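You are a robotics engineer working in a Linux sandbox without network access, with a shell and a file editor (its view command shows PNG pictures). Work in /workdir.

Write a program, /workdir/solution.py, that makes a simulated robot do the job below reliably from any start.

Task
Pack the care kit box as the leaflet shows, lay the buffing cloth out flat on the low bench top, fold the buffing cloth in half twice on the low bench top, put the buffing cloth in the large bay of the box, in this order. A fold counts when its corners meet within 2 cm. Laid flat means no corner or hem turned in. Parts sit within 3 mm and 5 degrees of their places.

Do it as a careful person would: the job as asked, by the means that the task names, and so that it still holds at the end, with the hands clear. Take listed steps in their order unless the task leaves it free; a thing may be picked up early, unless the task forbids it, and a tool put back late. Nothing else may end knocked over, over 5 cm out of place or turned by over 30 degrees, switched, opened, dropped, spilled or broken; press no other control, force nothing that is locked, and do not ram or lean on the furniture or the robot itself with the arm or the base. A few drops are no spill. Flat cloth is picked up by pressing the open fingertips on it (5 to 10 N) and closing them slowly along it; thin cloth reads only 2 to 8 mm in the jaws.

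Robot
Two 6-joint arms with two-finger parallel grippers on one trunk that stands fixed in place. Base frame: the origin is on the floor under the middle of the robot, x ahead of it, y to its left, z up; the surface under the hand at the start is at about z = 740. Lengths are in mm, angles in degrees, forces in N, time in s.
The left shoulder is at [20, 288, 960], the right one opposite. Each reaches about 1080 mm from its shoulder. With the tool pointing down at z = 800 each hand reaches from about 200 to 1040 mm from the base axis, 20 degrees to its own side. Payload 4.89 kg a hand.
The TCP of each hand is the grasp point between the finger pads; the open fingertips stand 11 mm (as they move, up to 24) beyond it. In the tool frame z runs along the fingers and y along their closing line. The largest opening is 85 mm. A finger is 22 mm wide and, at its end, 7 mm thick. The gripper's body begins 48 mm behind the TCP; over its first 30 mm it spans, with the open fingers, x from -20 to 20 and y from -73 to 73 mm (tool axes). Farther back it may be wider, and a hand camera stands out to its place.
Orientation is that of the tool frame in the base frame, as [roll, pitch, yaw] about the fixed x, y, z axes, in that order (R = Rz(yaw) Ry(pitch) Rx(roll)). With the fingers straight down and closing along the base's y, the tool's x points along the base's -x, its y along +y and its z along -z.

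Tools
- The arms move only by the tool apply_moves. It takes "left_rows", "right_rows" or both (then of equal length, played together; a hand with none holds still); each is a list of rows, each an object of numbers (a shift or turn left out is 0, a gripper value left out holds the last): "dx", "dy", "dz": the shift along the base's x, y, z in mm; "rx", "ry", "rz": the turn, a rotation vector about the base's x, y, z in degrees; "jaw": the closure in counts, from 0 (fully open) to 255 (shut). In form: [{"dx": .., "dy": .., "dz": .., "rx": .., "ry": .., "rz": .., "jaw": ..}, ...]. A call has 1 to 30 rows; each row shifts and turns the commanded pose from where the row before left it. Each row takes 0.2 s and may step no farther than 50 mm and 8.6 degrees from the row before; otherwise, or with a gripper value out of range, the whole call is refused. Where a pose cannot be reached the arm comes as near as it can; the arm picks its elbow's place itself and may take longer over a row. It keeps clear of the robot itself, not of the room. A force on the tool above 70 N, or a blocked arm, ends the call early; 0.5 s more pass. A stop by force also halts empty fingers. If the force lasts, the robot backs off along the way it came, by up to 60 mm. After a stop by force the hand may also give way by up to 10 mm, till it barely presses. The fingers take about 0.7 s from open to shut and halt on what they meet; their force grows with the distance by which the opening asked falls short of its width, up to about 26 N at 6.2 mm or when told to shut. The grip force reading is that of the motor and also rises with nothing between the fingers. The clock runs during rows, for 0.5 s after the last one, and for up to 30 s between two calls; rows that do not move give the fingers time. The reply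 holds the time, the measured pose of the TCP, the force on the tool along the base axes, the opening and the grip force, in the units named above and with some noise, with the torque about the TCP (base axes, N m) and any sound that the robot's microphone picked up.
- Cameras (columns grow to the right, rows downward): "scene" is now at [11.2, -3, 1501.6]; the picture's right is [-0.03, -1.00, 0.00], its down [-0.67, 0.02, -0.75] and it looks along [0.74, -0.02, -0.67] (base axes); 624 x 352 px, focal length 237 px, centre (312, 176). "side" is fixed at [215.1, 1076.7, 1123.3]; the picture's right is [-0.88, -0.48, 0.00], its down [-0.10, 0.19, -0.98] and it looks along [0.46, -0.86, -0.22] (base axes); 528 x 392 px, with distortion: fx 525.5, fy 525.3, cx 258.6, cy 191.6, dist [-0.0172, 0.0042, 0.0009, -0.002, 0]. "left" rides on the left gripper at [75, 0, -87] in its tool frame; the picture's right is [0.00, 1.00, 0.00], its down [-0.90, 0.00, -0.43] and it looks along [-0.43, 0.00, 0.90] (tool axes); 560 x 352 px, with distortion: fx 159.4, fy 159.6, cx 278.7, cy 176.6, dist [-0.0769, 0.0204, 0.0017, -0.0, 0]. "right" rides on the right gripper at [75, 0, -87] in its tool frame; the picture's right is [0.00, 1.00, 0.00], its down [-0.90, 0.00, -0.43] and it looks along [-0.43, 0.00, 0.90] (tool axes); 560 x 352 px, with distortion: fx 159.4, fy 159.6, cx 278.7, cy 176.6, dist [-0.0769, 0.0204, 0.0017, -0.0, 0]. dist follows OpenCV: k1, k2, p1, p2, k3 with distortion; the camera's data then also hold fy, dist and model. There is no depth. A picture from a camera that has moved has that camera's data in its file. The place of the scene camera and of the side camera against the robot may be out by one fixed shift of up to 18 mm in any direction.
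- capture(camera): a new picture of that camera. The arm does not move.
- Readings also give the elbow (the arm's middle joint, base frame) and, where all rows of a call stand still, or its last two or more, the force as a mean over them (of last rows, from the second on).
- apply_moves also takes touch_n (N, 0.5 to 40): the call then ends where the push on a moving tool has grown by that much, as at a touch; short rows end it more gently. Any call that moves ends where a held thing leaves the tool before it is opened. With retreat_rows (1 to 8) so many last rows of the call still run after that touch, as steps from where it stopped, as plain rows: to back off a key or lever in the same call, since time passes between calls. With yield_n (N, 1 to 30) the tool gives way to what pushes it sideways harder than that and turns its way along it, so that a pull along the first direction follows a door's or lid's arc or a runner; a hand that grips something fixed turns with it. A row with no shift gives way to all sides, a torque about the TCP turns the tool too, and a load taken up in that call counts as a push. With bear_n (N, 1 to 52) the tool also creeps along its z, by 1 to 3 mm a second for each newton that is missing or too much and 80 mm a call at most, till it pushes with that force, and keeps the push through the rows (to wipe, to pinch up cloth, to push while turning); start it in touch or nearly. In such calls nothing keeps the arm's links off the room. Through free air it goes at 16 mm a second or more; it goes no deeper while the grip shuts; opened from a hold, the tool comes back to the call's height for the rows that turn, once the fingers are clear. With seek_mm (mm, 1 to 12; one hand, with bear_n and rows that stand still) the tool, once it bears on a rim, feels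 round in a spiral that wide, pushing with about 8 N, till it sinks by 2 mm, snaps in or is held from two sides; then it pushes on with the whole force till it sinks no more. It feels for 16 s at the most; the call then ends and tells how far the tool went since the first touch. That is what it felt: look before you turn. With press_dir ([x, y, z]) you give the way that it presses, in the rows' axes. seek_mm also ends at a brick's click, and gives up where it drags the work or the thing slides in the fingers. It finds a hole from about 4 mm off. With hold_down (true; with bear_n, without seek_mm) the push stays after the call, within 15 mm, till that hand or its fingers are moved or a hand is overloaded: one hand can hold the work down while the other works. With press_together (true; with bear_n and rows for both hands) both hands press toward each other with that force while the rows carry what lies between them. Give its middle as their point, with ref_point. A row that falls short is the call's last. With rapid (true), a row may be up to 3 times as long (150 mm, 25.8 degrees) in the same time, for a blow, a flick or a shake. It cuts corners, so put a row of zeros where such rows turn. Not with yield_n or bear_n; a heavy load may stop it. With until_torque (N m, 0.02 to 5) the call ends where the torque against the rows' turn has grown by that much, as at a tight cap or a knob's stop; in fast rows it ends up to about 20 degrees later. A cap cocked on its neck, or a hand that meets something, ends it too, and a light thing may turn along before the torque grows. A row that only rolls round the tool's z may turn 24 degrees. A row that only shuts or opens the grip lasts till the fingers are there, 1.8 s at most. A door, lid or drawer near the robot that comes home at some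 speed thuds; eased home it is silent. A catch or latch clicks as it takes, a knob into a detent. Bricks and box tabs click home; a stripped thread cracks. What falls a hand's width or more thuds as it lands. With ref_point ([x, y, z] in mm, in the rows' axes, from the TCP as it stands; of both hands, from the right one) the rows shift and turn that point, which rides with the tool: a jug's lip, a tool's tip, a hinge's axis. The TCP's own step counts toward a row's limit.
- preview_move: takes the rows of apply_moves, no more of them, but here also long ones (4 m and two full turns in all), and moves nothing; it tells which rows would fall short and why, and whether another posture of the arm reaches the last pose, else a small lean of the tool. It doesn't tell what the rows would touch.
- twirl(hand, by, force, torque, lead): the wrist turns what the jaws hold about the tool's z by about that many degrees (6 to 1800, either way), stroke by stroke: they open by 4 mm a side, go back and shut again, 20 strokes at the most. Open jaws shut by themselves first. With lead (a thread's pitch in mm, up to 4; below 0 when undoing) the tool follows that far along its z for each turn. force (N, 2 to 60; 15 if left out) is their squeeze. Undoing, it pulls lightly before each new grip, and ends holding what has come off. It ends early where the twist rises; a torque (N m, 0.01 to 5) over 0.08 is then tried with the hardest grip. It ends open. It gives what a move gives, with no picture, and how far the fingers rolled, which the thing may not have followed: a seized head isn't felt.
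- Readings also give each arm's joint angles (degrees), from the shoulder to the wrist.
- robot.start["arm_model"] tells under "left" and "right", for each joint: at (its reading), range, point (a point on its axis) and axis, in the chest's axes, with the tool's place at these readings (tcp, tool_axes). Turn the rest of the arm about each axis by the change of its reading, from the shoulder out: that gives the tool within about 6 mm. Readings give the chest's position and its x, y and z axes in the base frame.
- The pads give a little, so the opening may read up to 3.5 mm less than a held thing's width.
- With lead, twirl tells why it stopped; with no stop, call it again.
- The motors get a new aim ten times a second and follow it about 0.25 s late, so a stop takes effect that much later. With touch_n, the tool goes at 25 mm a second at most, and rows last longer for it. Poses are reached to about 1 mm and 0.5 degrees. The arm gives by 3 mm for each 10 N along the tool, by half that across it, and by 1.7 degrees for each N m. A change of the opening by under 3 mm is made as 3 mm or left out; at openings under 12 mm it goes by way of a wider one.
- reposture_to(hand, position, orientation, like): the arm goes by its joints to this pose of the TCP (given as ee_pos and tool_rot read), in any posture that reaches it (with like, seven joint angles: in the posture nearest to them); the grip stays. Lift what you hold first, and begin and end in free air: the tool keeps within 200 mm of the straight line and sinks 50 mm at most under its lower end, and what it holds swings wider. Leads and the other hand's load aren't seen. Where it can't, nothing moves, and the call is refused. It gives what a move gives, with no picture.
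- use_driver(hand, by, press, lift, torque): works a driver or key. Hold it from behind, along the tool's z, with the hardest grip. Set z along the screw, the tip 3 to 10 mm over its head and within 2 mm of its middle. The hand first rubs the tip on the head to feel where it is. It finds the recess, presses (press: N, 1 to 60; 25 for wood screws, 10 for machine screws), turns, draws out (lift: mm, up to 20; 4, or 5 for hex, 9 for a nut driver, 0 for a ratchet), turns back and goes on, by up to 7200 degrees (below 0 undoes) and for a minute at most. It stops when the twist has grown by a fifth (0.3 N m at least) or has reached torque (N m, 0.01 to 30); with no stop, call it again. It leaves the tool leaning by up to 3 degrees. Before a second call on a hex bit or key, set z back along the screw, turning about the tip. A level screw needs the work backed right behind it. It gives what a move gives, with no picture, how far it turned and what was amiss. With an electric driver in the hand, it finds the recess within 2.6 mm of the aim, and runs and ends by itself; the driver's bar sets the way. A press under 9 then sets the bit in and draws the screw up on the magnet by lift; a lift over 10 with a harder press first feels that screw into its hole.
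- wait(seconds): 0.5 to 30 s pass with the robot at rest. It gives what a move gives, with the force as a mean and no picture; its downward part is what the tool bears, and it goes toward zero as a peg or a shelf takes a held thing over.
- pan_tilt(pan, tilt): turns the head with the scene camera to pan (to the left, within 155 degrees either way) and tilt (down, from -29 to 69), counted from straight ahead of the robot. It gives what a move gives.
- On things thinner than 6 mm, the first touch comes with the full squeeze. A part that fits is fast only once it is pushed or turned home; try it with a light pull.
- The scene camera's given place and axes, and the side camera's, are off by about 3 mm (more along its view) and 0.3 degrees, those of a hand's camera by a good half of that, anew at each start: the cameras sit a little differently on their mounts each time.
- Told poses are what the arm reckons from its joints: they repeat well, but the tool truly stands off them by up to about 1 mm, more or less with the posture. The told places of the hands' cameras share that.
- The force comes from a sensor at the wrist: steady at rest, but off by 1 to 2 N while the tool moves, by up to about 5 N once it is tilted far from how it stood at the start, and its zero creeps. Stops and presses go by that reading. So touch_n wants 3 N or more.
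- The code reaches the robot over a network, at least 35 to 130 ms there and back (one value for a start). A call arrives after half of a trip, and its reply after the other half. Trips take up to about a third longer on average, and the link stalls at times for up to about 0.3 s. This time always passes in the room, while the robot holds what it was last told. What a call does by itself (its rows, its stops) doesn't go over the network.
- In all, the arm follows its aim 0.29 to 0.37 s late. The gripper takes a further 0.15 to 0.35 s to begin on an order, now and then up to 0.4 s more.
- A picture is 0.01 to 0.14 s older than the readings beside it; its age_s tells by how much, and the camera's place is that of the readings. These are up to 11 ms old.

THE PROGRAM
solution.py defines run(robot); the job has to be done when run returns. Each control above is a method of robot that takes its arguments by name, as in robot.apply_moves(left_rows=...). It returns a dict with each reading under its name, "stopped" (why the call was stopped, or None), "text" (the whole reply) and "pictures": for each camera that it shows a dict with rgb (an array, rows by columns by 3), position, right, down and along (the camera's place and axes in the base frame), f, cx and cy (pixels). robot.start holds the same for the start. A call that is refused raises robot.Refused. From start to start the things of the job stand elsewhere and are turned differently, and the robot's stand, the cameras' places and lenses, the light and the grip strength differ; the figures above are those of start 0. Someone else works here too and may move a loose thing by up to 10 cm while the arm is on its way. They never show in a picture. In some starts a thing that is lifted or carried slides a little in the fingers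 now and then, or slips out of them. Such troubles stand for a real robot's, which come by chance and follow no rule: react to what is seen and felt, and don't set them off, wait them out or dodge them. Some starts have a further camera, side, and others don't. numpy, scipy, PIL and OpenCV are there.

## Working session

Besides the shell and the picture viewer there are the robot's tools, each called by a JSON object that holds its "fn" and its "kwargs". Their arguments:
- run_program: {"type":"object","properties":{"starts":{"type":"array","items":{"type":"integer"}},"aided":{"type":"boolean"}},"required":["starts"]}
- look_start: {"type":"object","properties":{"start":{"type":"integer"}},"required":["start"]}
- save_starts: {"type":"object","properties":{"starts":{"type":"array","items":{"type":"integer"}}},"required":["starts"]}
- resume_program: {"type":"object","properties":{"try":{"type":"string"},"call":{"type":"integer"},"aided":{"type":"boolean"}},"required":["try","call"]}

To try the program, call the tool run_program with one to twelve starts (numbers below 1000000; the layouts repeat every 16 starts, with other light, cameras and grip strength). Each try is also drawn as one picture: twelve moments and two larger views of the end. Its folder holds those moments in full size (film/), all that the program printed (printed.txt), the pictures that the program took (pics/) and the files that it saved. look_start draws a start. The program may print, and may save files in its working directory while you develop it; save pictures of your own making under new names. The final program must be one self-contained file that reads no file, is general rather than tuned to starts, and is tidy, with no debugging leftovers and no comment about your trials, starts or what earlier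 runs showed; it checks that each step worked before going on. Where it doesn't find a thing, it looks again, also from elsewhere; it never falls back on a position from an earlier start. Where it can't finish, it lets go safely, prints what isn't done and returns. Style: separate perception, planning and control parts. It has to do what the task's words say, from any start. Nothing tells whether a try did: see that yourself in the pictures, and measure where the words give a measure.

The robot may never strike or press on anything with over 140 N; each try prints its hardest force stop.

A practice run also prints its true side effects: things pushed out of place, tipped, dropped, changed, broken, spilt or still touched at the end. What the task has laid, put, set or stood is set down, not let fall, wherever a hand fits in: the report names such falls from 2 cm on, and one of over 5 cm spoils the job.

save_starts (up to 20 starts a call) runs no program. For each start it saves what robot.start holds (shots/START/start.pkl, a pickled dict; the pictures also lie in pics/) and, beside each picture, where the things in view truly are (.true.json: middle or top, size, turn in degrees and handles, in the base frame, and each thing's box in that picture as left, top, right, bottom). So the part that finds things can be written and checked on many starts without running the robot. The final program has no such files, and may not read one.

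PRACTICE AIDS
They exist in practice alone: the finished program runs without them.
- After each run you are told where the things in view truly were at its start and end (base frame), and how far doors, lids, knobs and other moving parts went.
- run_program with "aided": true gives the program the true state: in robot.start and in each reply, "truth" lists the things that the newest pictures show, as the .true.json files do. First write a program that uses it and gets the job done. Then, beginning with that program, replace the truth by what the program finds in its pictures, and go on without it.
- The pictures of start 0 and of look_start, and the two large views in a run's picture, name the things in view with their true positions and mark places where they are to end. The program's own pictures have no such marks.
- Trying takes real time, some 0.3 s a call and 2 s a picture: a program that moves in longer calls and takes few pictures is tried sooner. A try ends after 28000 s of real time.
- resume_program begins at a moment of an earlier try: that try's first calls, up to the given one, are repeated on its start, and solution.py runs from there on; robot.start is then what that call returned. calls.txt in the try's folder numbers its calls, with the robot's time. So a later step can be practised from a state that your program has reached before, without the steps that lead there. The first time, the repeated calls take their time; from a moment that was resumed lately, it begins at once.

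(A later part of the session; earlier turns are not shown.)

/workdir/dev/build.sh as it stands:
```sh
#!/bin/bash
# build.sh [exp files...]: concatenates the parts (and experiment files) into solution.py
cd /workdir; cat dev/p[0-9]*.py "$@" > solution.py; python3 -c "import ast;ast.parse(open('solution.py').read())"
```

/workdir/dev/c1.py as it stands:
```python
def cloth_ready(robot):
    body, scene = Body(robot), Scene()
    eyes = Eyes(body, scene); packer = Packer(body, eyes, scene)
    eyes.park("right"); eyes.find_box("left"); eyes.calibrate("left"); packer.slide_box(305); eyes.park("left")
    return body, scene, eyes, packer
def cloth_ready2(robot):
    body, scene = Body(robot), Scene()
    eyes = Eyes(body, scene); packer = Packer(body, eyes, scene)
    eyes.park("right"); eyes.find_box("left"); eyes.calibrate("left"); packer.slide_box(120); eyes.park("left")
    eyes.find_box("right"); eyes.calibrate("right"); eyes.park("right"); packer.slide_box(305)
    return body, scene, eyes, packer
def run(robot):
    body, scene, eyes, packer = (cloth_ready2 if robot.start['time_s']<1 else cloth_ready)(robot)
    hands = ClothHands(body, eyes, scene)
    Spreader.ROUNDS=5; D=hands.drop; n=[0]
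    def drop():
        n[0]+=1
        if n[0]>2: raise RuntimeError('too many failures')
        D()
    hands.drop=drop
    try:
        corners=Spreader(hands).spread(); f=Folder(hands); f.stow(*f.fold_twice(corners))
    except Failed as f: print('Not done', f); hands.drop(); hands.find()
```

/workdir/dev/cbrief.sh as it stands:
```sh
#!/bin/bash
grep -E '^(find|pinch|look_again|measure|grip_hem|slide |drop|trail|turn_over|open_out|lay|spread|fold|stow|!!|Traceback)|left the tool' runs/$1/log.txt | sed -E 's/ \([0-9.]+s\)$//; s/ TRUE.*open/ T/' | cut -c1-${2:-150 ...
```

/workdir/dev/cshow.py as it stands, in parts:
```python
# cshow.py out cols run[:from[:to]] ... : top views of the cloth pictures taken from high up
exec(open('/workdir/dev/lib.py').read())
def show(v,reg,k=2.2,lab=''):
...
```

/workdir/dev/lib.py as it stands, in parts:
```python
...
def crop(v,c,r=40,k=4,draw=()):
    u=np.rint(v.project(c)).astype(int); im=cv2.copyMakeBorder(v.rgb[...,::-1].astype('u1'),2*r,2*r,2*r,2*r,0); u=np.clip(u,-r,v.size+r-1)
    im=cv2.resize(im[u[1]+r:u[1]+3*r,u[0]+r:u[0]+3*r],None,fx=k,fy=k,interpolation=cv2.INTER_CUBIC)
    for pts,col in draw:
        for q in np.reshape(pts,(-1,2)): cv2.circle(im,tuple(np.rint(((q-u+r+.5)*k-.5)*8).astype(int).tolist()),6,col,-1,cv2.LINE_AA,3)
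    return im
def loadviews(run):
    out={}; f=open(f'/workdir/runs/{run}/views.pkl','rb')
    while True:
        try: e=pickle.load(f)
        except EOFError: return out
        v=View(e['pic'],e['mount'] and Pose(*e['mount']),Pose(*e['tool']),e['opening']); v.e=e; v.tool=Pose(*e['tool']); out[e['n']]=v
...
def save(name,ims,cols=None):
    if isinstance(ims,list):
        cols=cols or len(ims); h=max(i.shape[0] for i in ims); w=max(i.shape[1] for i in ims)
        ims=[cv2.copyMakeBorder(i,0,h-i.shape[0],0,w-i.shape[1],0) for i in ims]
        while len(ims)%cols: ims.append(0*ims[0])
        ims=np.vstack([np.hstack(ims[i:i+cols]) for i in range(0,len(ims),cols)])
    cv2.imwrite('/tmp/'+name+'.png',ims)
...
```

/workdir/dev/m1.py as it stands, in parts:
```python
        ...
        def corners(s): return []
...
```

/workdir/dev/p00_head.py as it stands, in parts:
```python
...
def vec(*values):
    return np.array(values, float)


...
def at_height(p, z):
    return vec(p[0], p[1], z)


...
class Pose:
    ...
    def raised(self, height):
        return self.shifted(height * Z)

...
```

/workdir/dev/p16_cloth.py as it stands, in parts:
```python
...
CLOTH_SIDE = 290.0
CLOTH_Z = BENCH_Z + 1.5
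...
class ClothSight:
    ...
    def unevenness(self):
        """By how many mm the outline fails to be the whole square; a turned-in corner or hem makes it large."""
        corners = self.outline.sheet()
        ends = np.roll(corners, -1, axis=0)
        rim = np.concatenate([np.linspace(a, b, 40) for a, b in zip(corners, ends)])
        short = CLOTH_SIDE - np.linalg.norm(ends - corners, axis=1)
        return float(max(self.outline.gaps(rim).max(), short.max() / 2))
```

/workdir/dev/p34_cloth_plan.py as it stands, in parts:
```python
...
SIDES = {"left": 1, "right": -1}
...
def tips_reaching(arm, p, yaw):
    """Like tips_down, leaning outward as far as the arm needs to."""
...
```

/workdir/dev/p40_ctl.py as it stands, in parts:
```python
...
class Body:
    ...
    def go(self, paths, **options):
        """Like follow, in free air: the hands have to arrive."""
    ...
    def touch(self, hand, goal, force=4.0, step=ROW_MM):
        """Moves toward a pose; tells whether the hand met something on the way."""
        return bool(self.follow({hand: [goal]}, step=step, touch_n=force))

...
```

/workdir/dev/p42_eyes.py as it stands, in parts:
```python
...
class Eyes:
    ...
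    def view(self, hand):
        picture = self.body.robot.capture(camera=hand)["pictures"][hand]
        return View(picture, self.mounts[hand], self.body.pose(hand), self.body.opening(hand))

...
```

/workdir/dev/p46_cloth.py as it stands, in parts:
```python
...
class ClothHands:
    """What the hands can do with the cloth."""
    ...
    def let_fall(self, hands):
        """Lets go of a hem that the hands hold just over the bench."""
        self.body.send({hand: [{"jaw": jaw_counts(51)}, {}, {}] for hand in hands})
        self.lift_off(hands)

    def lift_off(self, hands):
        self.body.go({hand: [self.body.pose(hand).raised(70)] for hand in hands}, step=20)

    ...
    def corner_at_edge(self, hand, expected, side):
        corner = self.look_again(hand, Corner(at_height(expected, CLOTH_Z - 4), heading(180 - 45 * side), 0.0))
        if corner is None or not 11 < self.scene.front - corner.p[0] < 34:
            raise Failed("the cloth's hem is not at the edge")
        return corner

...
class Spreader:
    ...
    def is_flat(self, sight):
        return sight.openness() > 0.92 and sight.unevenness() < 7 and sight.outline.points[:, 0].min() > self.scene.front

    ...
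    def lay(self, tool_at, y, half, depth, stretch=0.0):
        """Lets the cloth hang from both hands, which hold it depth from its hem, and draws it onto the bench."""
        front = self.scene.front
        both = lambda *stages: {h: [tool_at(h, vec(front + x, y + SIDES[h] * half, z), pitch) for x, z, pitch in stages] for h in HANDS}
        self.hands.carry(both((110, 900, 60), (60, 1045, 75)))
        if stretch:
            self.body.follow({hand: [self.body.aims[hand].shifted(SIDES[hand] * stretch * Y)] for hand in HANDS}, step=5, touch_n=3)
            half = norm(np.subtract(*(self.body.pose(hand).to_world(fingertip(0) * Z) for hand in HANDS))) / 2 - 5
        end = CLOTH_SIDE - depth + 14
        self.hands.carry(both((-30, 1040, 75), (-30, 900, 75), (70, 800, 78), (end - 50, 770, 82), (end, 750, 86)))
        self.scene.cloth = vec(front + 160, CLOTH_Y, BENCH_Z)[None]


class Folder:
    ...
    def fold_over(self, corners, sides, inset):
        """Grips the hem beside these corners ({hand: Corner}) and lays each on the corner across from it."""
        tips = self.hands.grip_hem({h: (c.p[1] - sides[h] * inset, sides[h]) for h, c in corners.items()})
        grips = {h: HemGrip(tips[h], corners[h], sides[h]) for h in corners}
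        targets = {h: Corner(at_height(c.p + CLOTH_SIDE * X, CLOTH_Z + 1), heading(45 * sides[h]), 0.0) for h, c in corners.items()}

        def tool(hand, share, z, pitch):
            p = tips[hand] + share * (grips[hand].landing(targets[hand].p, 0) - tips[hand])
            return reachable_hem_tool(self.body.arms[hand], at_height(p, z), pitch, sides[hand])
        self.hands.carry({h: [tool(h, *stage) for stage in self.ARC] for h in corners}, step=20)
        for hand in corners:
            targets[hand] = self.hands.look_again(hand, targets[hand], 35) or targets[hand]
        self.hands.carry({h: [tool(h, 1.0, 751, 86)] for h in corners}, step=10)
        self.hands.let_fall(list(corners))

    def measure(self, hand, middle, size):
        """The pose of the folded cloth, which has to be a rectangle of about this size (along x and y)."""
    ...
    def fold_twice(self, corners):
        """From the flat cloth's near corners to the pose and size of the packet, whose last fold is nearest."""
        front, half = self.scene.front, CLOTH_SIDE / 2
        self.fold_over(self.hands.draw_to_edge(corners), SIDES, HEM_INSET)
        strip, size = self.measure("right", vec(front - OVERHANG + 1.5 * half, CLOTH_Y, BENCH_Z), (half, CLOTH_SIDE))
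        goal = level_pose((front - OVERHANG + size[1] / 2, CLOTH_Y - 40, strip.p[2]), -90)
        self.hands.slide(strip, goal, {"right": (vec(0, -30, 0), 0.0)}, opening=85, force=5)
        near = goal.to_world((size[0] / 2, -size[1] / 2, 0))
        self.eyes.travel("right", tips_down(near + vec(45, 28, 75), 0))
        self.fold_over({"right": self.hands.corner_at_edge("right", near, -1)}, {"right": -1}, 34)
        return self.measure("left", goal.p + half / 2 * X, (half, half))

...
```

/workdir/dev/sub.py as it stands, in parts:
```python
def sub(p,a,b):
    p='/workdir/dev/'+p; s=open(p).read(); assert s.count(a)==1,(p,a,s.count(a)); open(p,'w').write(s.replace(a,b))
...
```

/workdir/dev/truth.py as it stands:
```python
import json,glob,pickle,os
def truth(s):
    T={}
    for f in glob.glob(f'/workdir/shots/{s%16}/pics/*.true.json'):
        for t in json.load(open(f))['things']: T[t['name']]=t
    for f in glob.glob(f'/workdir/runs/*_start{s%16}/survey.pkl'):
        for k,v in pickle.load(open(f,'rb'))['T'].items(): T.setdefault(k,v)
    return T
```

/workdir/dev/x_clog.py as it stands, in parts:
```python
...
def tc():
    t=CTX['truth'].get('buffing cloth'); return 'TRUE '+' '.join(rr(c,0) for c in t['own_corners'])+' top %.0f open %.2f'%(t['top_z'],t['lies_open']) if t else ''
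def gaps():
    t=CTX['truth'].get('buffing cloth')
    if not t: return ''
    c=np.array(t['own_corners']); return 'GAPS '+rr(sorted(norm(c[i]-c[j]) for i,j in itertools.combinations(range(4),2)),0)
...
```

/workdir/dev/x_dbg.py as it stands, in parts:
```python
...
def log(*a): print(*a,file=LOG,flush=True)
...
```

View /workdir/runs/034_start0/film.png

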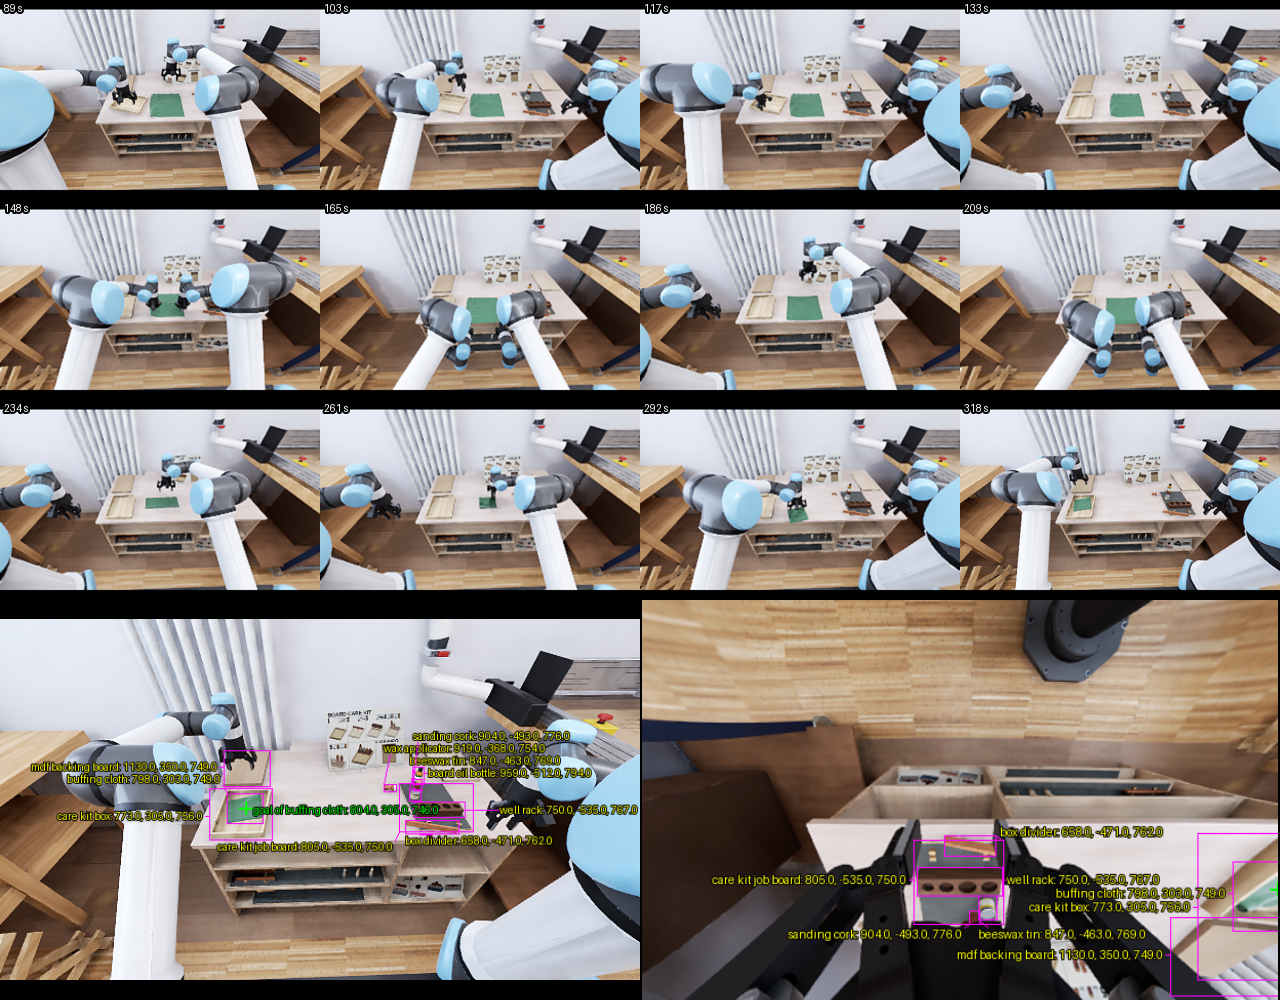

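```bash
cd /workdir/dev; cat sub.py; python3 - <<'E'
from sub import *
sub('p46_cloth.py','''    def lift_off(self, hands):''','''    def pat_down(self, corners):
        """Presses down corners ({hand: Corner}) that keep some of the bend from being held."""
        tools = {h: tips_reaching(self.body.arms[h], at_height(c.p - 17 * c.out, CLOTH_Z), -90 * SIDES[h]) for h, c in corners.items()}
        self.body.go({hand: [tool.raised(45)] for hand, tool in tools.items()}, jaw=0)
        for hand, tool in tools.items():
            self.body.touch(hand, tool.raised(-6), 3)
        self.lift_off(list(corners))

    def lift_off(self, hands):''')
sub('p46_cloth.py','''        self.hands.let_fall(list(corners))
''','''        self.hands.let_fall(list(corners))
        return targets
''')
sub('p46_cloth.py','''        self.fold_over({"right": self.hands.corner_at_edge("right", near, -1)}, {"right": -1}, 34)
''','''        self.hands.pat_down(self.fold_over({"right": self.hands.corner_at_edge("right", near, -1)}, {"right": -1}, 34))
''')
sub('p46_cloth.py','sight.unevenness() < 7','sight.unevenness() < 8.5')
sub('p46_cloth.py','end = CLOTH_SIDE - depth + 14','end = CLOTH_SIDE - depth + 22')
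E
cat >> x_clog.py <<'E'
_pat=ClothHands.pat_down
def pat_down(s,c):
    s.eyes.view('right'); log('pat before',gaps(),tc()); _pat(s,c)
ClothHands.pat_down=pat_down
E
cd ..; echo FRONT=610 > /tmp/f.py; dev/build.sh /tmp/f.py dev/m1.py; python3 dev/mock.py 0 | tail -30; cat dev/m1.py
```

```text
def sub(p,a,b):
    p='/workdir/dev/'+p; s=open(p).read(); assert s.count(a)==1,(p,a,s.count(a)); open(p,'w').write(s.replace(a,b))
def between(p,a,b,new):
    p='/workdir/dev/'+p; s=open(p).read(); i=s.index(a); j=s.index(b,i) if b else len(s); open(p,'w').write(s[:i]+new+s[j:])
[ 938.  -119.   741.5] 2
[1030.   -59.   741.5] 27
[ 680.  -140.   741.5] 52
[880.   70.  741.5] 76
[ 880.  -200.   741.5] 101
turn 0 123
turn -30 138
turn 90 153
turn -90 168
turn 115 183
turn -115 199
fold 215
stow 251
drop 265
drop 274
mock ok: calls 282 time 678
def run(robot):
    global Outline
    body, scene = Body(robot), Scene(); scene.front=FRONT
    eyes = Eyes(body, scene); hands = ClothHands(body, eyes, scene); sp=Spreader(hands); fo=Folder(hands)
    eyes.find_box=lambda h:None; scene.places[BOX]=box_goal(scene,305)
    class O:
        sure=np.ones(200,bool)
        def __init__(s,*a): s.points=vec(FRONT+140,-80,741.5)+np.array([heading(a)*vec(70,195,0) for a in np.linspace(0,360,200)])
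        def gaps(s,p): return [0]
        def corner_near(s,c,r): return c
        def corners(s): return []
        def sheet(s): return SH.pop(0)
    Outline=O
    rect=lambda x,y,a,b:np.array([[x-a,y-b,744],[x+a,y-b,744],[x+a,y+b,744],[x-a,y+b,744.]])
    SH=[rect(FRONT+197,-55,72,145),rect(FRONT+197,-95,72,72)]
    for p,o in ((vec(938,-119,741.5),76),(vec(1030,-59,741.5),70),(vec(FRONT+70,-140,741.5),180),(vec(FRONT+270,70,741.5),50),(vec(FRONT+270,-200,741.5),-50)):
        eyes.park('left'); eyes.park('right')
        class S: corners=[Corner(p,heading(o),.5)]
        scene.cloth=p[None].copy(); print(p,robot.n); sp.open_out(S)
    for sw in (0,-30,90,-90,115,-115):
        F=level_pose((FRONT+170,-55,741.5),sw); print('turn',sw,robot.n)
        C={'left':Corner(F.to_world((-145,145,0)),heading(135+sw),0),'right':Corner(F.to_world((-145,-145,0)),heading(225+sw),0)}
        sp.turn_over(C)
    F=level_pose((FRONT+170,-55,741.5),0);C={'left':Corner(F.to_world((-145,145,0)),heading(135),0),'right':Corner(F.to_world((-145,-145,0)),heading(225),0)}
    print('fold',robot.n); p=fo.fold_twice(C); print('stow',robot.n); fo.stow(*p)
    for h in HANDS:
        body.move(h,tips_down((FRONT,0,1000),0),jaw=0); print('drop',robot.n); hands.drop()
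```

```bash
cd /workdir; dev/build.sh dev/c1.py dev/x_dbg.py dev/x_clog.py; python3 -c "import solution"
```

```text
(no output)
```

{"fn": "run_program", "kwargs": {"starts": [0,7,11,15], "aided": true}}

```text
start 0: the program ran to its end; ended at 515 s after 229 calls; force stops 0; side effects: none; picture: runs/035_start0/film.png
truly, at the start (base frame, mm): care kit box middle [812.0, 246.0, 756.0], turned 163.0 degrees; box divider middle [658.0, -471.0, 762.0], turned -105.0 degrees; well rack middle [750.0, -535.0, 767.0], turned -90.0 degrees; board oil bottle middle [959.0, -512.0, 794.0], turned 79.0 degrees; beeswax tin middle [847.0, -463.0, 769.0], turned 2.0 degrees; wax applicator middle [919.0, -368.0, 754.0], turned 153.0 degrees; sanding cork middle [904.0, -493.0, 776.0], turned -40.0 degrees; buffing cloth middle [836.0, -201.0, 757.0], its own corners [[710.0, -202.0, 743.0], [812.0, -231.0, 741.0], [938.0, -119.0, 741.0], [830.0, -276.0, 741.0]], 27% lying open; low bench top top [1010.0, -200.0, 740.0], turned -90.0 degrees; large bay of the box top [821.0, 276.0, 746.0], turned 163.0 degrees; care kit job board middle [805.0, -535.0, 750.0], turned -90.0 degrees
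truly, at the end (base frame, mm): care kit box middle [769.0, 305.0, 756.0], turned 90.0 degrees; box divider middle [658.0, -471.0, 762.0], turned -105.0 degrees; well rack middle [750.0, -535.0, 767.0], turned -90.0 degrees; board oil bottle middle [959.0, -512.0, 794.0], turned 79.0 degrees; beeswax tin middle [847.0, -463.0, 769.0], turned 2.0 degrees; wax applicator middle [919.0, -368.0, 754.0], turned 153.0 degrees; sanding cork middle [904.0, -493.0, 776.0], turned -40.0 degrees; buffing cloth middle [799.0, 306.0, 749.0], its own corners [[744.0, 227.0, 748.0], [742.0, 222.0, 752.0], [737.0, 233.0, 759.0], [737.0, 230.0, 748.0]], 27% lying open; low bench top top [1010.0, -200.0, 740.0], turned -90.0 degrees; large bay of the box top [800.0, 305.0, 746.0], turned 90.0 degrees; mdf backing board middle [1130.0, 350.0, 749.0], turned -90.0 degrees; care kit job board middle [805.0, -535.0, 750.0], turned -90.0 degrees

start 7: the program ran to its end; ended at 492 s after 229 calls; force stops 0; side effects: none; picture: runs/035_start7/film.png
truly, at the start (base frame, mm): care kit box middle [771.0, 127.0, 756.0], turned -8.0 degrees; box divider middle [647.0, -459.0, 762.0], turned 79.0 degrees; well rack middle [747.0, -521.0, 767.0], turned -80.0 degrees; board oil bottle middle [833.0, -581.0, 794.0], turned 79.0 degrees; beeswax tin middle [829.0, -450.0, 769.0], turned 158.0 degrees; wax applicator middle [916.0, -381.0, 754.0], turned 3.0 degrees; sanding cork middle [941.0, -538.0, 776.0], turned -114.0 degrees; buffing cloth middle [802.0, -215.0, 757.0], its own corners [[697.0, -238.0, 741.0], [794.0, -238.0, 741.0], [890.0, -140.0, 741.0], [781.0, -205.0, 776.0]], 19% lying open; low bench top top [1010.0, -200.0, 740.0], turned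 -90.0 degrees; large bay of the box top [767.0, 97.0, 746.0], turned -8.0 degrees
truly, at the end (base frame, mm): care kit box middle [767.0, 305.0, 756.0], turned 90.0 degrees; box divider middle [647.0, -459.0, 762.0], turned 79.0 degrees; well rack middle [747.0, -521.0, 767.0], turned -80.0 degrees; board oil bottle middle [833.0, -581.0, 794.0], turned 79.0 degrees; beeswax tin middle [829.0, -450.0, 769.0], turned 158.0 degrees; wax applicator middle [916.0, -381.0, 754.0], turned 3.0 degrees; sanding cork middle [941.0, -538.0, 776.0], turned -114.0 degrees; buffing cloth middle [789.0, 306.0, 749.0], its own corners [[723.0, 232.0, 749.0], [721.0, 232.0, 748.0], [719.0, 236.0, 748.0], [722.0, 237.0, 755.0]], 26% lying open; low bench top top [1010.0, -200.0, 740.0], turned -90.0 degrees; large bay of the box top [798.0, 305.0, 746.0], turned 90.0 degrees; mdf backing board middle [1130.0, 350.0, 749.0], turned -90.0 degrees; care kit job board middle [790.0, -554.0, 750.0], turned -90.0 degrees

start 11: the program ran to its end; ended at 504 s after 216 calls; force stops 0; side effects: none; picture: runs/035_start11/film.png
truly, at the start (base frame, mm): care kit box middle [786.0, -10.0, 756.0], turned 20.0 degrees; box divider middle [668.0, -475.0, 758.0], turned 86.0 degrees; well rack middle [750.0, -585.0, 767.0], turned -90.0 degrees; board oil bottle middle [863.0, -410.0, 758.0], turned -4.0 degrees; beeswax tin middle [826.0, -594.0, 769.0], turned 78.0 degrees; wax applicator middle [911.0, -411.0, 755.0], turned -169.0 degrees; sanding cork middle [993.0, -537.0, 753.0], turned -100.0 degrees; buffing cloth middle [818.0, -245.0, 757.0], its own corners [[681.0, -264.0, 747.0], [806.0, -286.0, 741.0], [906.0, -170.0, 741.0], [812.0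, -205.0, 741.0]], 23% lying open; low bench top top [1010.0, -250.0, 740.0], turned -90.0 degrees; large bay of the box top [797.0, -39.0, 746.0], turned 20.0 degrees; care kit job board middle [805.0, -585.0, 750.0], turned -90.0 degrees
truly, at the end (base frame, mm): care kit box middle [771.0, 305.0, 756.0], turned 90.0 degrees; box divider middle [668.0, -475.0, 758.0], turned 86.0 degrees; well rack middle [750.0, -585.0, 767.0], turned -90.0 degrees; board oil bottle middle [863.0, -410.0, 758.0], turned -4.0 degrees; beeswax tin middle [826.0, -594.0, 769.0], turned 78.0 degrees; wax applicator middle [911.0, -411.0, 755.0], turned -169.0 degrees; sanding cork middle [993.0, -537.0, 753.0], turned -100.0 degrees; buffing cloth middle [823.0, -54.0, 743.0], its own corners [[747.0, 124.0, 741.0], [667.0, -149.0, 741.0], [920.0, -231.0, 757.0], [857.0, 17.0, 747.0]], 76% lying open; low bench top top [1010.0, -250.0, 740.0], turned -90.0 degrees; large bay of the box top [802.0, 305.0, 746.0], turned 90.0 degrees; care kit leaflet middle [1198.0, -198.0, 873.0], turned -91.0 degrees
Not done the cloth is not laid out flat (None)

start 15: the program ran to its end; ended at 508 s after 212 calls; force stops 0; side effects: none; picture: runs/035_start15/film.png
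truly, at the start (base frame, mm): care kit box middle [902.0, 113.0, 756.0], turned -175.0 degrees; box divider middle [730.0, -461.0, 765.0], turned -90.0 degrees; well rack middle [800.0, -461.0, 767.0], turned -90.0 degrees; board oil bottle middle [994.0, -483.0, 794.0], turned -178.0 degrees; beeswax tin middle [872.0, -396.0, 769.0], turned -162.0 degrees; wax applicator middle [948.0, -375.0, 776.0], turned -30.0 degrees; sanding cork middle [910.0, -520.0, 776.0], turned 63.0 degrees; buffing cloth middle [916.0, -147.0, 758.0], its own corners [[793.0, -154.0, 741.0], [906.0, -176.0, 741.0], [1030.0, -59.0, 741.0], [893.0, -207.0, 741.0]], 28% lying open; low bench top top [1060.0, -150.0, 740.0], turned -90.0 degrees; large bay of the box top [899.0, 144.0, 746.0], turned -175.0 degrees
truly, at the end (base frame, mm): care kit box middle [821.0, 305.0, 756.0], turned 90.0 degrees; box divider middle [730.0, -461.0, 765.0], turned -90.0 degrees; well rack middle [800.0, -461.0, 767.0], turned -90.0 degrees; board oil bottle middle [994.0, -483.0, 794.0], turned -178.0 degrees; beeswax tin middle [872.0, -396.0, 769.0], turned -162.0 degrees; wax applicator middle [948.0, -375.0, 776.0], turned -30.0 degrees; sanding cork middle [910.0, -520.0, 776.0], turned 63.0 degrees; buffing cloth middle [864.0, -56.0, 743.0], its own corners [[1020.0, 39.0, 741.0], [953.0, -218.0, 741.0], [690.0, -158.0, 744.0], [774.0, 102.0, 750.0]], 89% lying open; low bench top top [1060.0, -150.0, 740.0], turned -90.0 degrees; large bay of the box top [852.0, 305.0, 746.0], turned 90.0 degrees
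Not done the cloth is not laid out flat (None)
```

```bash
cd /workdir; for s in 0 7 11 15; do echo "== $s"; dev/cbrief.sh 035_start$s 135 | grep -vE '^(slide|look_again|trail|fold_over)'; grep '^pat' runs/035_start$s/log.txt; done; python3 dev/cshow.py a 6 035_start0 035_start7; python3 dev/cshow.py b 6 035_start11 035_start15
```

```text
== 0
find open 0.26 uneven 83.1 [938 -121] 79 f0.3 | [831 -275] -131 f0.7 | [707 -208] -179 f2.0 | [750 -144] 104 f3.2 T 0.27
pinch right [938 -121] 79 f0.3 yaw -101 lean 10 o2.6/3 T 0.25
pinch left [832 -20] 3 f9.0 yaw -19 lean 0 o1.6/26 T 0.37
lay apart 257
open_out t=164
find open 0.63 uneven 122.2 [806 134] 102 f0.1 | [674 -88] -165 f0.5 | [916 -234] -60 f1.9 T 0.63
pinch right [806 134] 102 f0.1 yaw -78 lean 10 o2.6/5 T 0.61
pinch left [678 27] 126 f0.7 yaw -54 lean 0 o1.9/25 T 0.30
lay apart 348
open_out t=244
find open 0.48 uneven 112.6 [717 -85] -179 f0.4 | [904 -299] -50 f2.2 | [882 -304] -96 f2.3 T 0.50
pinch right [717 -85] -179 f0.4 yaw 1 lean 0 o1.9/26 T 0.46
pinch left [781 -50] -35 f9.0 yaw -35 lean 0 o2.6/6 T 0.36
lay apart 273
open_out t=322
find open 0.91 uneven 12.7 [653 -153] -151 f0.1 | [742 120] 117 f0.2 | [920 -246] -63 f0.9 | [988 17] 21 f1.0 T 0.89
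grip_hem o1.9/26 o1.6/26
lay apart 251
turn_over t=372
find open 0.98 uneven 8.0 [926 87] 42 f0.3 | [928 -193] -40 f0.4 | [635 -201] -133 f0.5 | [638 84] 135 f0.9 T 0.96
spread FLAT t=381
grip_hem o1.6/26 o1.6/26
measure [808.3 -48.0 744.5] yaw 1.34 tilt 0.0 size [142.7 287.4] GAPS [4 7 281 283 285 287] T 0.49
grip_hem o2.6/25
measure [809.5 -90.9 744.5] yaw 3.80 tilt 0.0 size [143.6 144.4] GAPS [5 6 7 21 24 26] T 0.26
grip_hem o3.5/26
stow t=514 GAPS [7 8 10 11 14 14] T 0.27
pat before GAPS [5 7 9 26 31 33] TRUE [885 -154 743] [886 -155 750] [870 -154 770] [886 -159 742] top 775 open 0.26
== 7
find open 0.17 uneven 106.8 [888 -141] 84 f0.4 | [946 -208] -13 f1.1 | [681 -232] -158 f1.3 | [703 -173] 120 f3.0 T 0.19
pinch right [888 -141] 84 f0.4 yaw -96 lean 0 o3.3/4 T 0.19
pinch left [760 31] 74 f0.6 yaw -84 lean 0 o7.8/34 T 0.26
lay apart 314
open_out t=160
find open 0.53 uneven 100.0 [692 -85] 175 f0.5 | [899 100] 75 f2.0 | [905 -256] -48 f2.6 T 0.53
pinch right [692 -85] 175 f0.5 yaw -5 lean 0 o1.5/37 T 0.50
pinch left [832 -50] 13 f1.2 yaw -9 lean 0 o2.2/37 T 0.35
lay apart 213
open_out t=235
find open 0.65 uneven 63.2 [651 -136] -150 f0.1 | [734 82] 114 f0.4 | [918 42] 42 f0.8 | [929 -204] -34 f1.7 T 0.64
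pinch right [651 -136] -150 f0.1 yaw 30 lean 0 o1.9/38 T 0.59
pinch left [805 -37] 31 f0.5 yaw -14 lean 0 o1.9/37 T 0.34
lay apart 208
open_out t=305
find open 0.95 uneven 15.5 [619 65] 133 f0.3 | [645 -225] -127 f0.5 | [920 -214] -51 f1.1 | [907 58] 52 f1.1 T 0.92
grip_hem o1.5/37 o1.9/37
lay apart 246
turn_over t=353
find open 1.01 uneven 3.7 [922 88] 47 f0.3 | [925 -200] -44 f0.3 | [631 82] 132 f0.4 | [634 -213] -127 f0.6 T 0.98
spread FLAT t=362
grip_hem o1.5/37 o1.5/37
measure [804.4 -38.0 744.5] yaw 0.16 tilt 0.0 size [143.6 291.0] GAPS [8 9 287 292 293 298] T 0.52
grip_hem o1.9/37
measure [811.3 -91.0 744.5] yaw 5.28 tilt 0.0 size [144.5 146.9] GAPS [3 4 5 8 10 12] T 0.26
grip_hem o3.3/37
stow t=492 GAPS [2 4 6 8 8 9] T 0.26
pat before GAPS [2 4 5 9 11 12] TRUE [889 -153 743] [892 -156 742] [894 -155 742] [885 -157 750] top 755 open 0.26
== 11
find open 0.21 uneven 88.4 [959 -239] -11 f0.7 | [923 -173] 65 f1.4 | [796 -182] 144 f1.5 | [684 -269] -171 f1.7 T 0.23
pinch right [959 -239] -11 f0.7 yaw 169 lean 0 o2.0/3 T 0.24
pinch left [689 10] 107 f0.4 yaw -73 lean 0 o2.3/23 T 0.30
lay apart 315
open_out t=184
find open 0.55 uneven 81.9 [695 -59] 167 f0.3 | [799 -294] -118 f0.4 T 0.55
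pinch right [695 -59] 167 f0.3 yaw -13 lean 0 o2.0/23 T 0.54
pinch left [821 -34] 15 f9.0 yaw -7 lean 0 o2.0/23 T 0.41
lay apart 239
open_out t=260
find open 0.67 uneven 60.7 [764 94] 114 f1.0 | [661 -109] -160 f1.8 | [923 -228] -57 f1.9 T 0.66
pinch right [764 94] 114 f1.0 yaw -66 lean 0 o1.6/23 T 0.62
pinch left [685 -2] 96 f0.7 yaw -84 lean 0 o2.0/23 T 0.26
lay apart 287
open_out t=337
find open 0.57 uneven 79.0 [703 -54] 171 f0.2 | [848 -267] -109 f0.8 T 0.56
pinch right [703 -54] 171 f0.2 yaw -9 lean 0 o2.0/22 T 0.53
pinch left [796 -12] 42 f9.0 yaw -3 lean 0 o2.3/22 T 0.28
lay apart 251
open_out t=413
find open 0.38 uneven 99.0 [905 -233] -74 f0.6 | [916 68] 53 f3.2 | [748 139] 135 f3.9 T 0.40
pinch right [905 -233] -74 f0.6 yaw 106 lean 0 o2.3/23 T 0.37
pinch left [789 4] 43 f1.0 yaw -2 lean 0 o2.0/23 T 0.34
lay apart 257
open_out t=486
!! spread FAILED the cloth is not laid out flat (None)
drop 
find open 0.77 uneven 52.7 [920 -231] -64 f0.6 | [669 -153] -146 f0.7 | [747 128] 115 f1.3 | [916 61] 42 f1.4 T 0.76
== 15
find open 0.27 uneven 115.3 [1027 -60] 70 f0.2 | [783 -145] -176 f1.5 | [828 -106] 105 f2.2 | [897 -209] -138 f2.5 T 0.28
pinch right [1027 -60] 70 f0.2 yaw -132 lean 30 o2.5/10 T 0.27
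pinch left [875 -22] 20 f9.0 yaw 20 lean 0 o3.7/44 T 0.33
lay apart 272
open_out t=168
find open 0.67 uneven 81.6 [976 88] 34 f0.4 | [727 -109] -153 f1.1 | [972 -230] -54 f2.1 T 0.65
pinch right [976 88] 34 f0.4 yaw -146 lean 30 o1.9/45 T 0.60
pinch left [734 -36] 120 f9.0 yaw -60 lean 0 o8.7/39 T 0.32
lay apart 248
open_out t=252
find open 0.55 uneven 72.4 [765 8] 142 f0.3 | [966 54] 50 f0.8 | [950 -236] -55 f2.0 | [912 54] 114 f3.1 T 0.52
pinch right [765 8] 142 f0.3 yaw -38 lean 0 o1.9/45 T 0.49
pinch left [809 4] 38 f9.0 yaw -7 lean 0 o1.6/45 T 0.27
lay apart 258
open_out t=328
find open 0.66 uneven 113.7 [863 152] 98 f0.4 | [741 -110] -149 f1.4 | [990 41] 1 f2.0 T 0.65
pinch right [863 152] 98 f0.4 yaw -104 lean 20 o1.9/8 T 0.59
pinch left [765 6] 115 f1.3 yaw -65 lean 0 o3.1/13 T 0.24
lay apart 275
open_out t=408
find open 0.55 uneven 84.6 [730 -88] -174 f0.9 | [938 92] 81 f1.3 | [948 -235] -90 f3.1 T 0.54
pinch right [730 -88] -174 f0.9 yaw 6 lean 0 o1.9/7 T 0.52
pinch left [865 -81] -43 f9.0 yaw -43 lean 10 o2.5/4 T 0.48
lay apart 243
open_out t=487
!! spread FAILED the cloth is not laid out flat (None)
drop 
find open 0.91 uneven 18.7 [690 -158] -149 f0.2 | [1023 37] 44 f1.0 | [764 106] 133 f1.8 | [952 -232] -78 f2.2 T 0.89
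```

View /tmp/a.png

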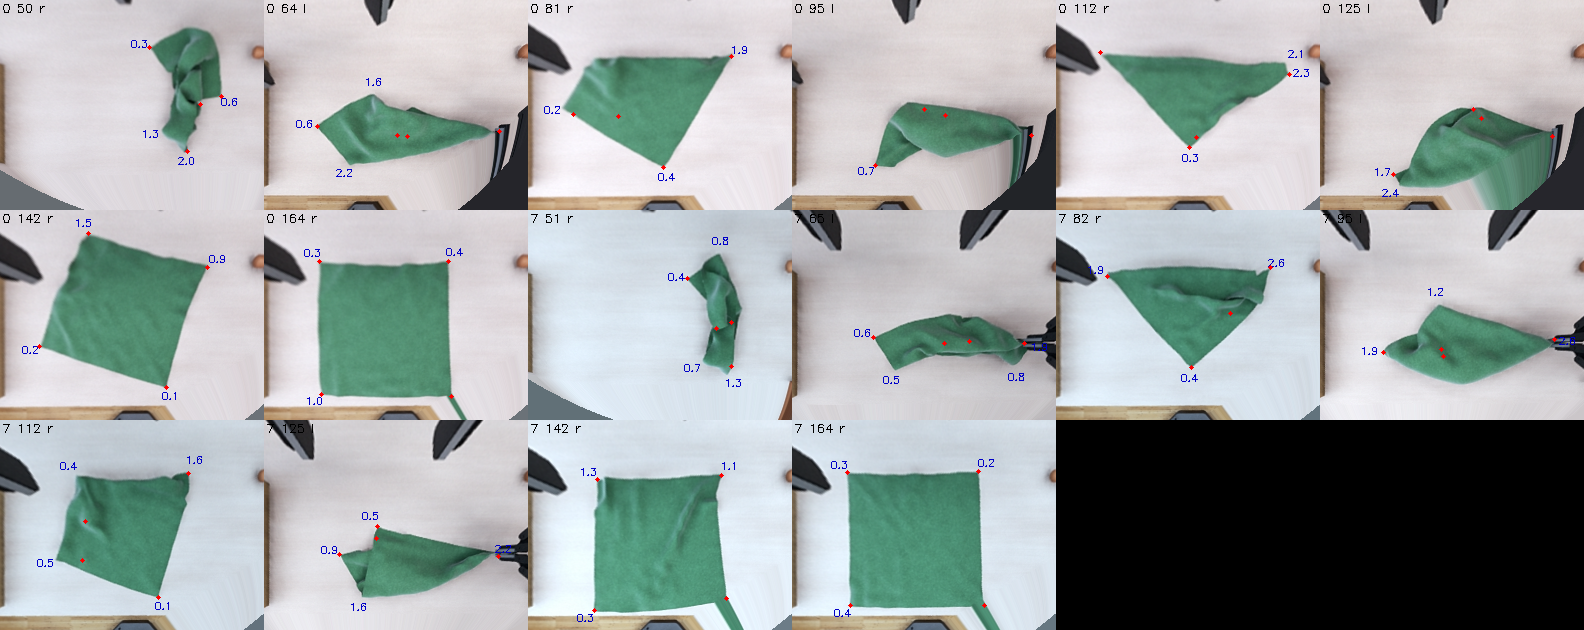

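View /tmp/b.png

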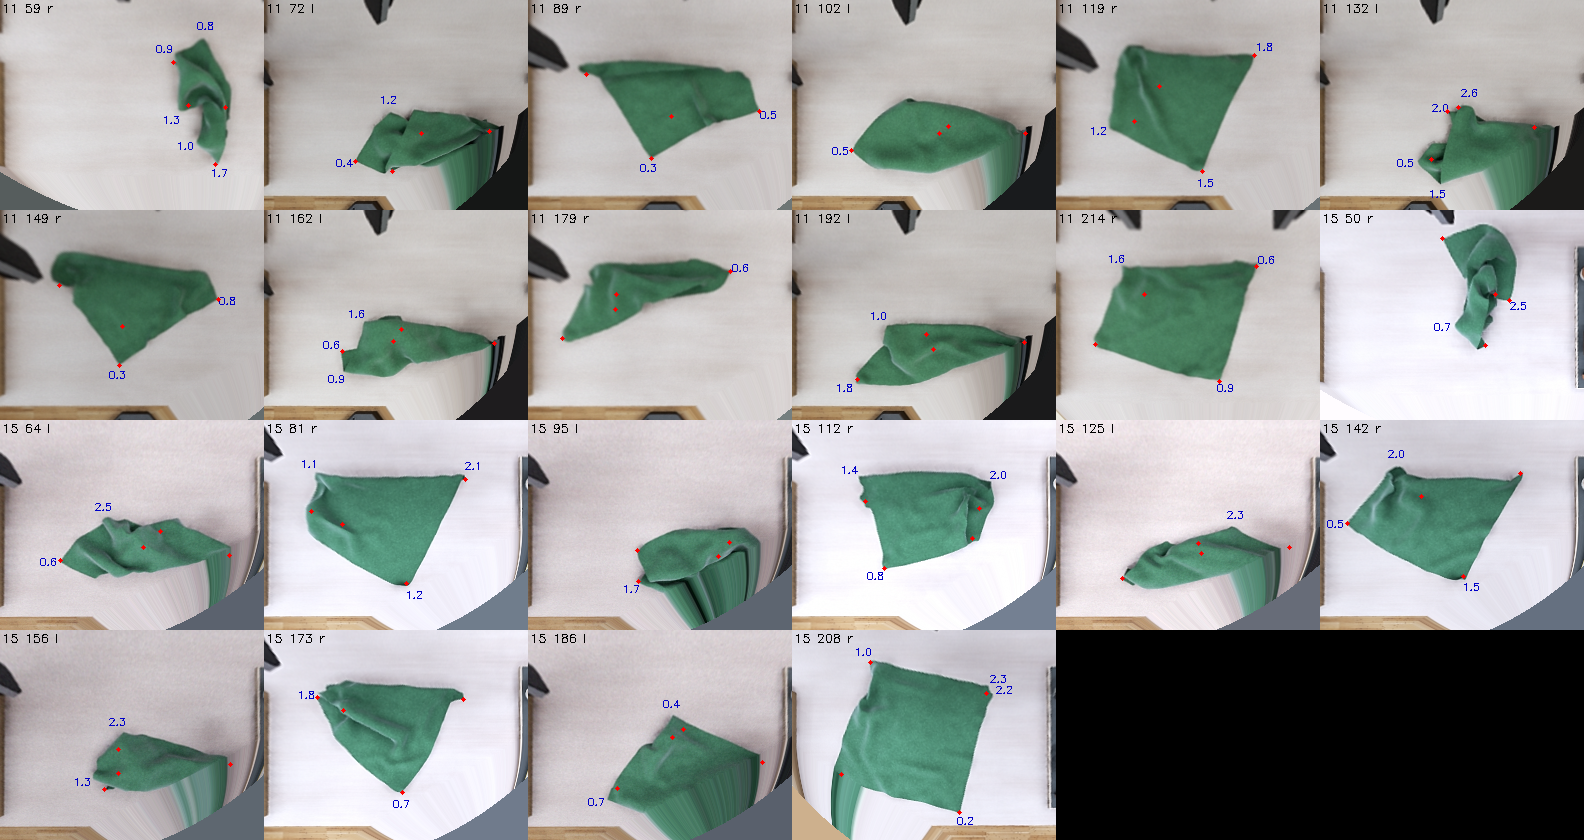

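```bash
cd /workdir; for s in 0 7; do echo == $s; awk '/^spread/{f=1} f' runs/035_start$s/log.txt | grep -E '^(look_again|measure|pat|stow|   view)' | sed -E 's/exp .* TRUE/TRUE/; s/ \([0-9.]+s\)$//' | cut -c1-190; done
cat > /tmp/v.py <<'E'
exec(open('/workdir/dev/lib.py').read())
ims=[]
for s in (0,7):
    V=loadviews(f'035_start{s}'); ns=list(V)[-7:]
    for n in ns[:5]:
        v=V[n]; im=crop(v,vec(850,-130,745),50,3); cv2.putText(im,'%d %d'%(s,n),(2,14),0,.5,(0,0,255),1); ims.append(im)
save('a',ims,5)
E
python3 /tmp/v.py
```

```text
== 0
   view 174 left [559 59 923]
look_again left TRUE [590 88 733] [590 -196 731] [883 -192 741] [881 95 743] top 748 open 0.96
   view 175 right [561 -168 919]
look_again right TRUE [590 88 733] [590 -196 731] [883 -192 741] [881 95 743] top 748 open 0.96
   view 180 left [824 146 882]
look_again left TRUE [832 88 789] [835 -195 791] [884 -192 741] [881 95 743] top 792 open 0.50
   view 181 right [825 -249 880]
look_again right TRUE [832 88 789] [835 -196 791] [884 -192 741] [881 95 743] top 792 open 0.50
   view 187 right [807 -83 999]
   view 189 right [786 -36 1000]
measure [808.3 -48.0 744.5] yaw 1.34 tilt 0.0 size [142.7 287.4] GAPS [4 7 281 283 285 287] TRUE [879 93 742] [887 -188 747] [885 -192 741] [883 95 742] top 752 open 0.49
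   view 196 right [560 -138 929]
look_again right TRUE [880 -158 742] [595 -172 741] [592 -170 734] [883 -162 742] top 752 open 0.49
   view 201 right [828 -211 880]
look_again right TRUE [880 -157 742] [839 -170 787] [828 -165 790] [883 -162 742] top 792 open 0.26
   view 205 right [847 -200 931]
pat before GAPS [5 7 9 26 31 33] TRUE [885 -154 743] [886 -155 750] [870 -154 770] [886 -159 742] top 775 open 0.26
   view 211 left [766 -95 1003]
   view 213 left [785 -50 1002]
measure [809.5 -90.9 744.5] yaw 3.80 tilt 0.0 size [143.6 144.4] GAPS [5 6 7 21 24 26] TRUE [885 -154 742] [887 -155 747] [873 -152 763] [886 -160 742] top 775 open 0.26
   view 215 left [771 307 1028]
   view 229 left [802 306 1001]
stow t=514 GAPS [7 8 10 11 14 14] TRUE [744 227 748] [742 222 752] [737 233 759] [737 230 748] top 770 open 0.27
== 7
   view 174 left [556 66 920]
look_again left TRUE [590 -201 730] [591 91 731] [884 95 743] [883 -196 741] top 746 open 0.95
   view 175 right [557 -176 918]
look_again right TRUE [590 -201 730] [591 91 731] [884 95 743] [883 -196 741] top 746 open 0.95
   view 180 left [821 149 884]
look_again left TRUE [831 -200 789] [829 74 800] [870 106 743] [880 -186 741] top 800 open 0.51
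   view 181 right [823 -253 878]
look_again right TRUE [831 -200 789] [829 74 800] [870 106 743] [880 -186 741] top 800 open 0.51
   view 187 right [805 -86 997]
   view 189 right [784 -38 997]
measure [804.4 -38.0 744.5] yaw 0.16 tilt 0.0 size [143.6 291.0] GAPS [8 9 287 292 293 298] TRUE [878 -188 748] [881 104 747] [877 110 744] [880 -183 741] top 753 open 0.52
   view 196 right [558 -141 928]
look_again right TRUE [588 -171 741] [881 -162 746] [888 -159 743] [594 -173 738] top 753 open 0.50
   view 201 right [821 -211 877]
look_again right TRUE [837 -169 790] [881 -162 746] [887 -160 744] [831 -173 785] top 790 open 0.27
   view 205 right [850 -198 930]
pat before GAPS [2 4 5 9 11 12] TRUE [889 -153 743] [892 -156 742] [894 -155 742] [885 -157 750] top 755 open 0.26
   view 211 left [765 -96 1001]
   view 213 left [783 -49 1001]
measure [811.3 -91.0 744.5] yaw 5.28 tilt 0.0 size [144.5 146.9] GAPS [3 4 5 8 10 12] TRUE [889 -154 743] [892 -156 742] [894 -154 742] [885 -157 749] top 755 open 0.26
   view 215 left [766 306 1028]
   view 229 left [797 305 1001]
stow t=492 GAPS [2 4 6 8 8 9] TRUE [723 232 749] [721 232 748] [719 236 748] [722 237 755] top 761 open 0.26
```

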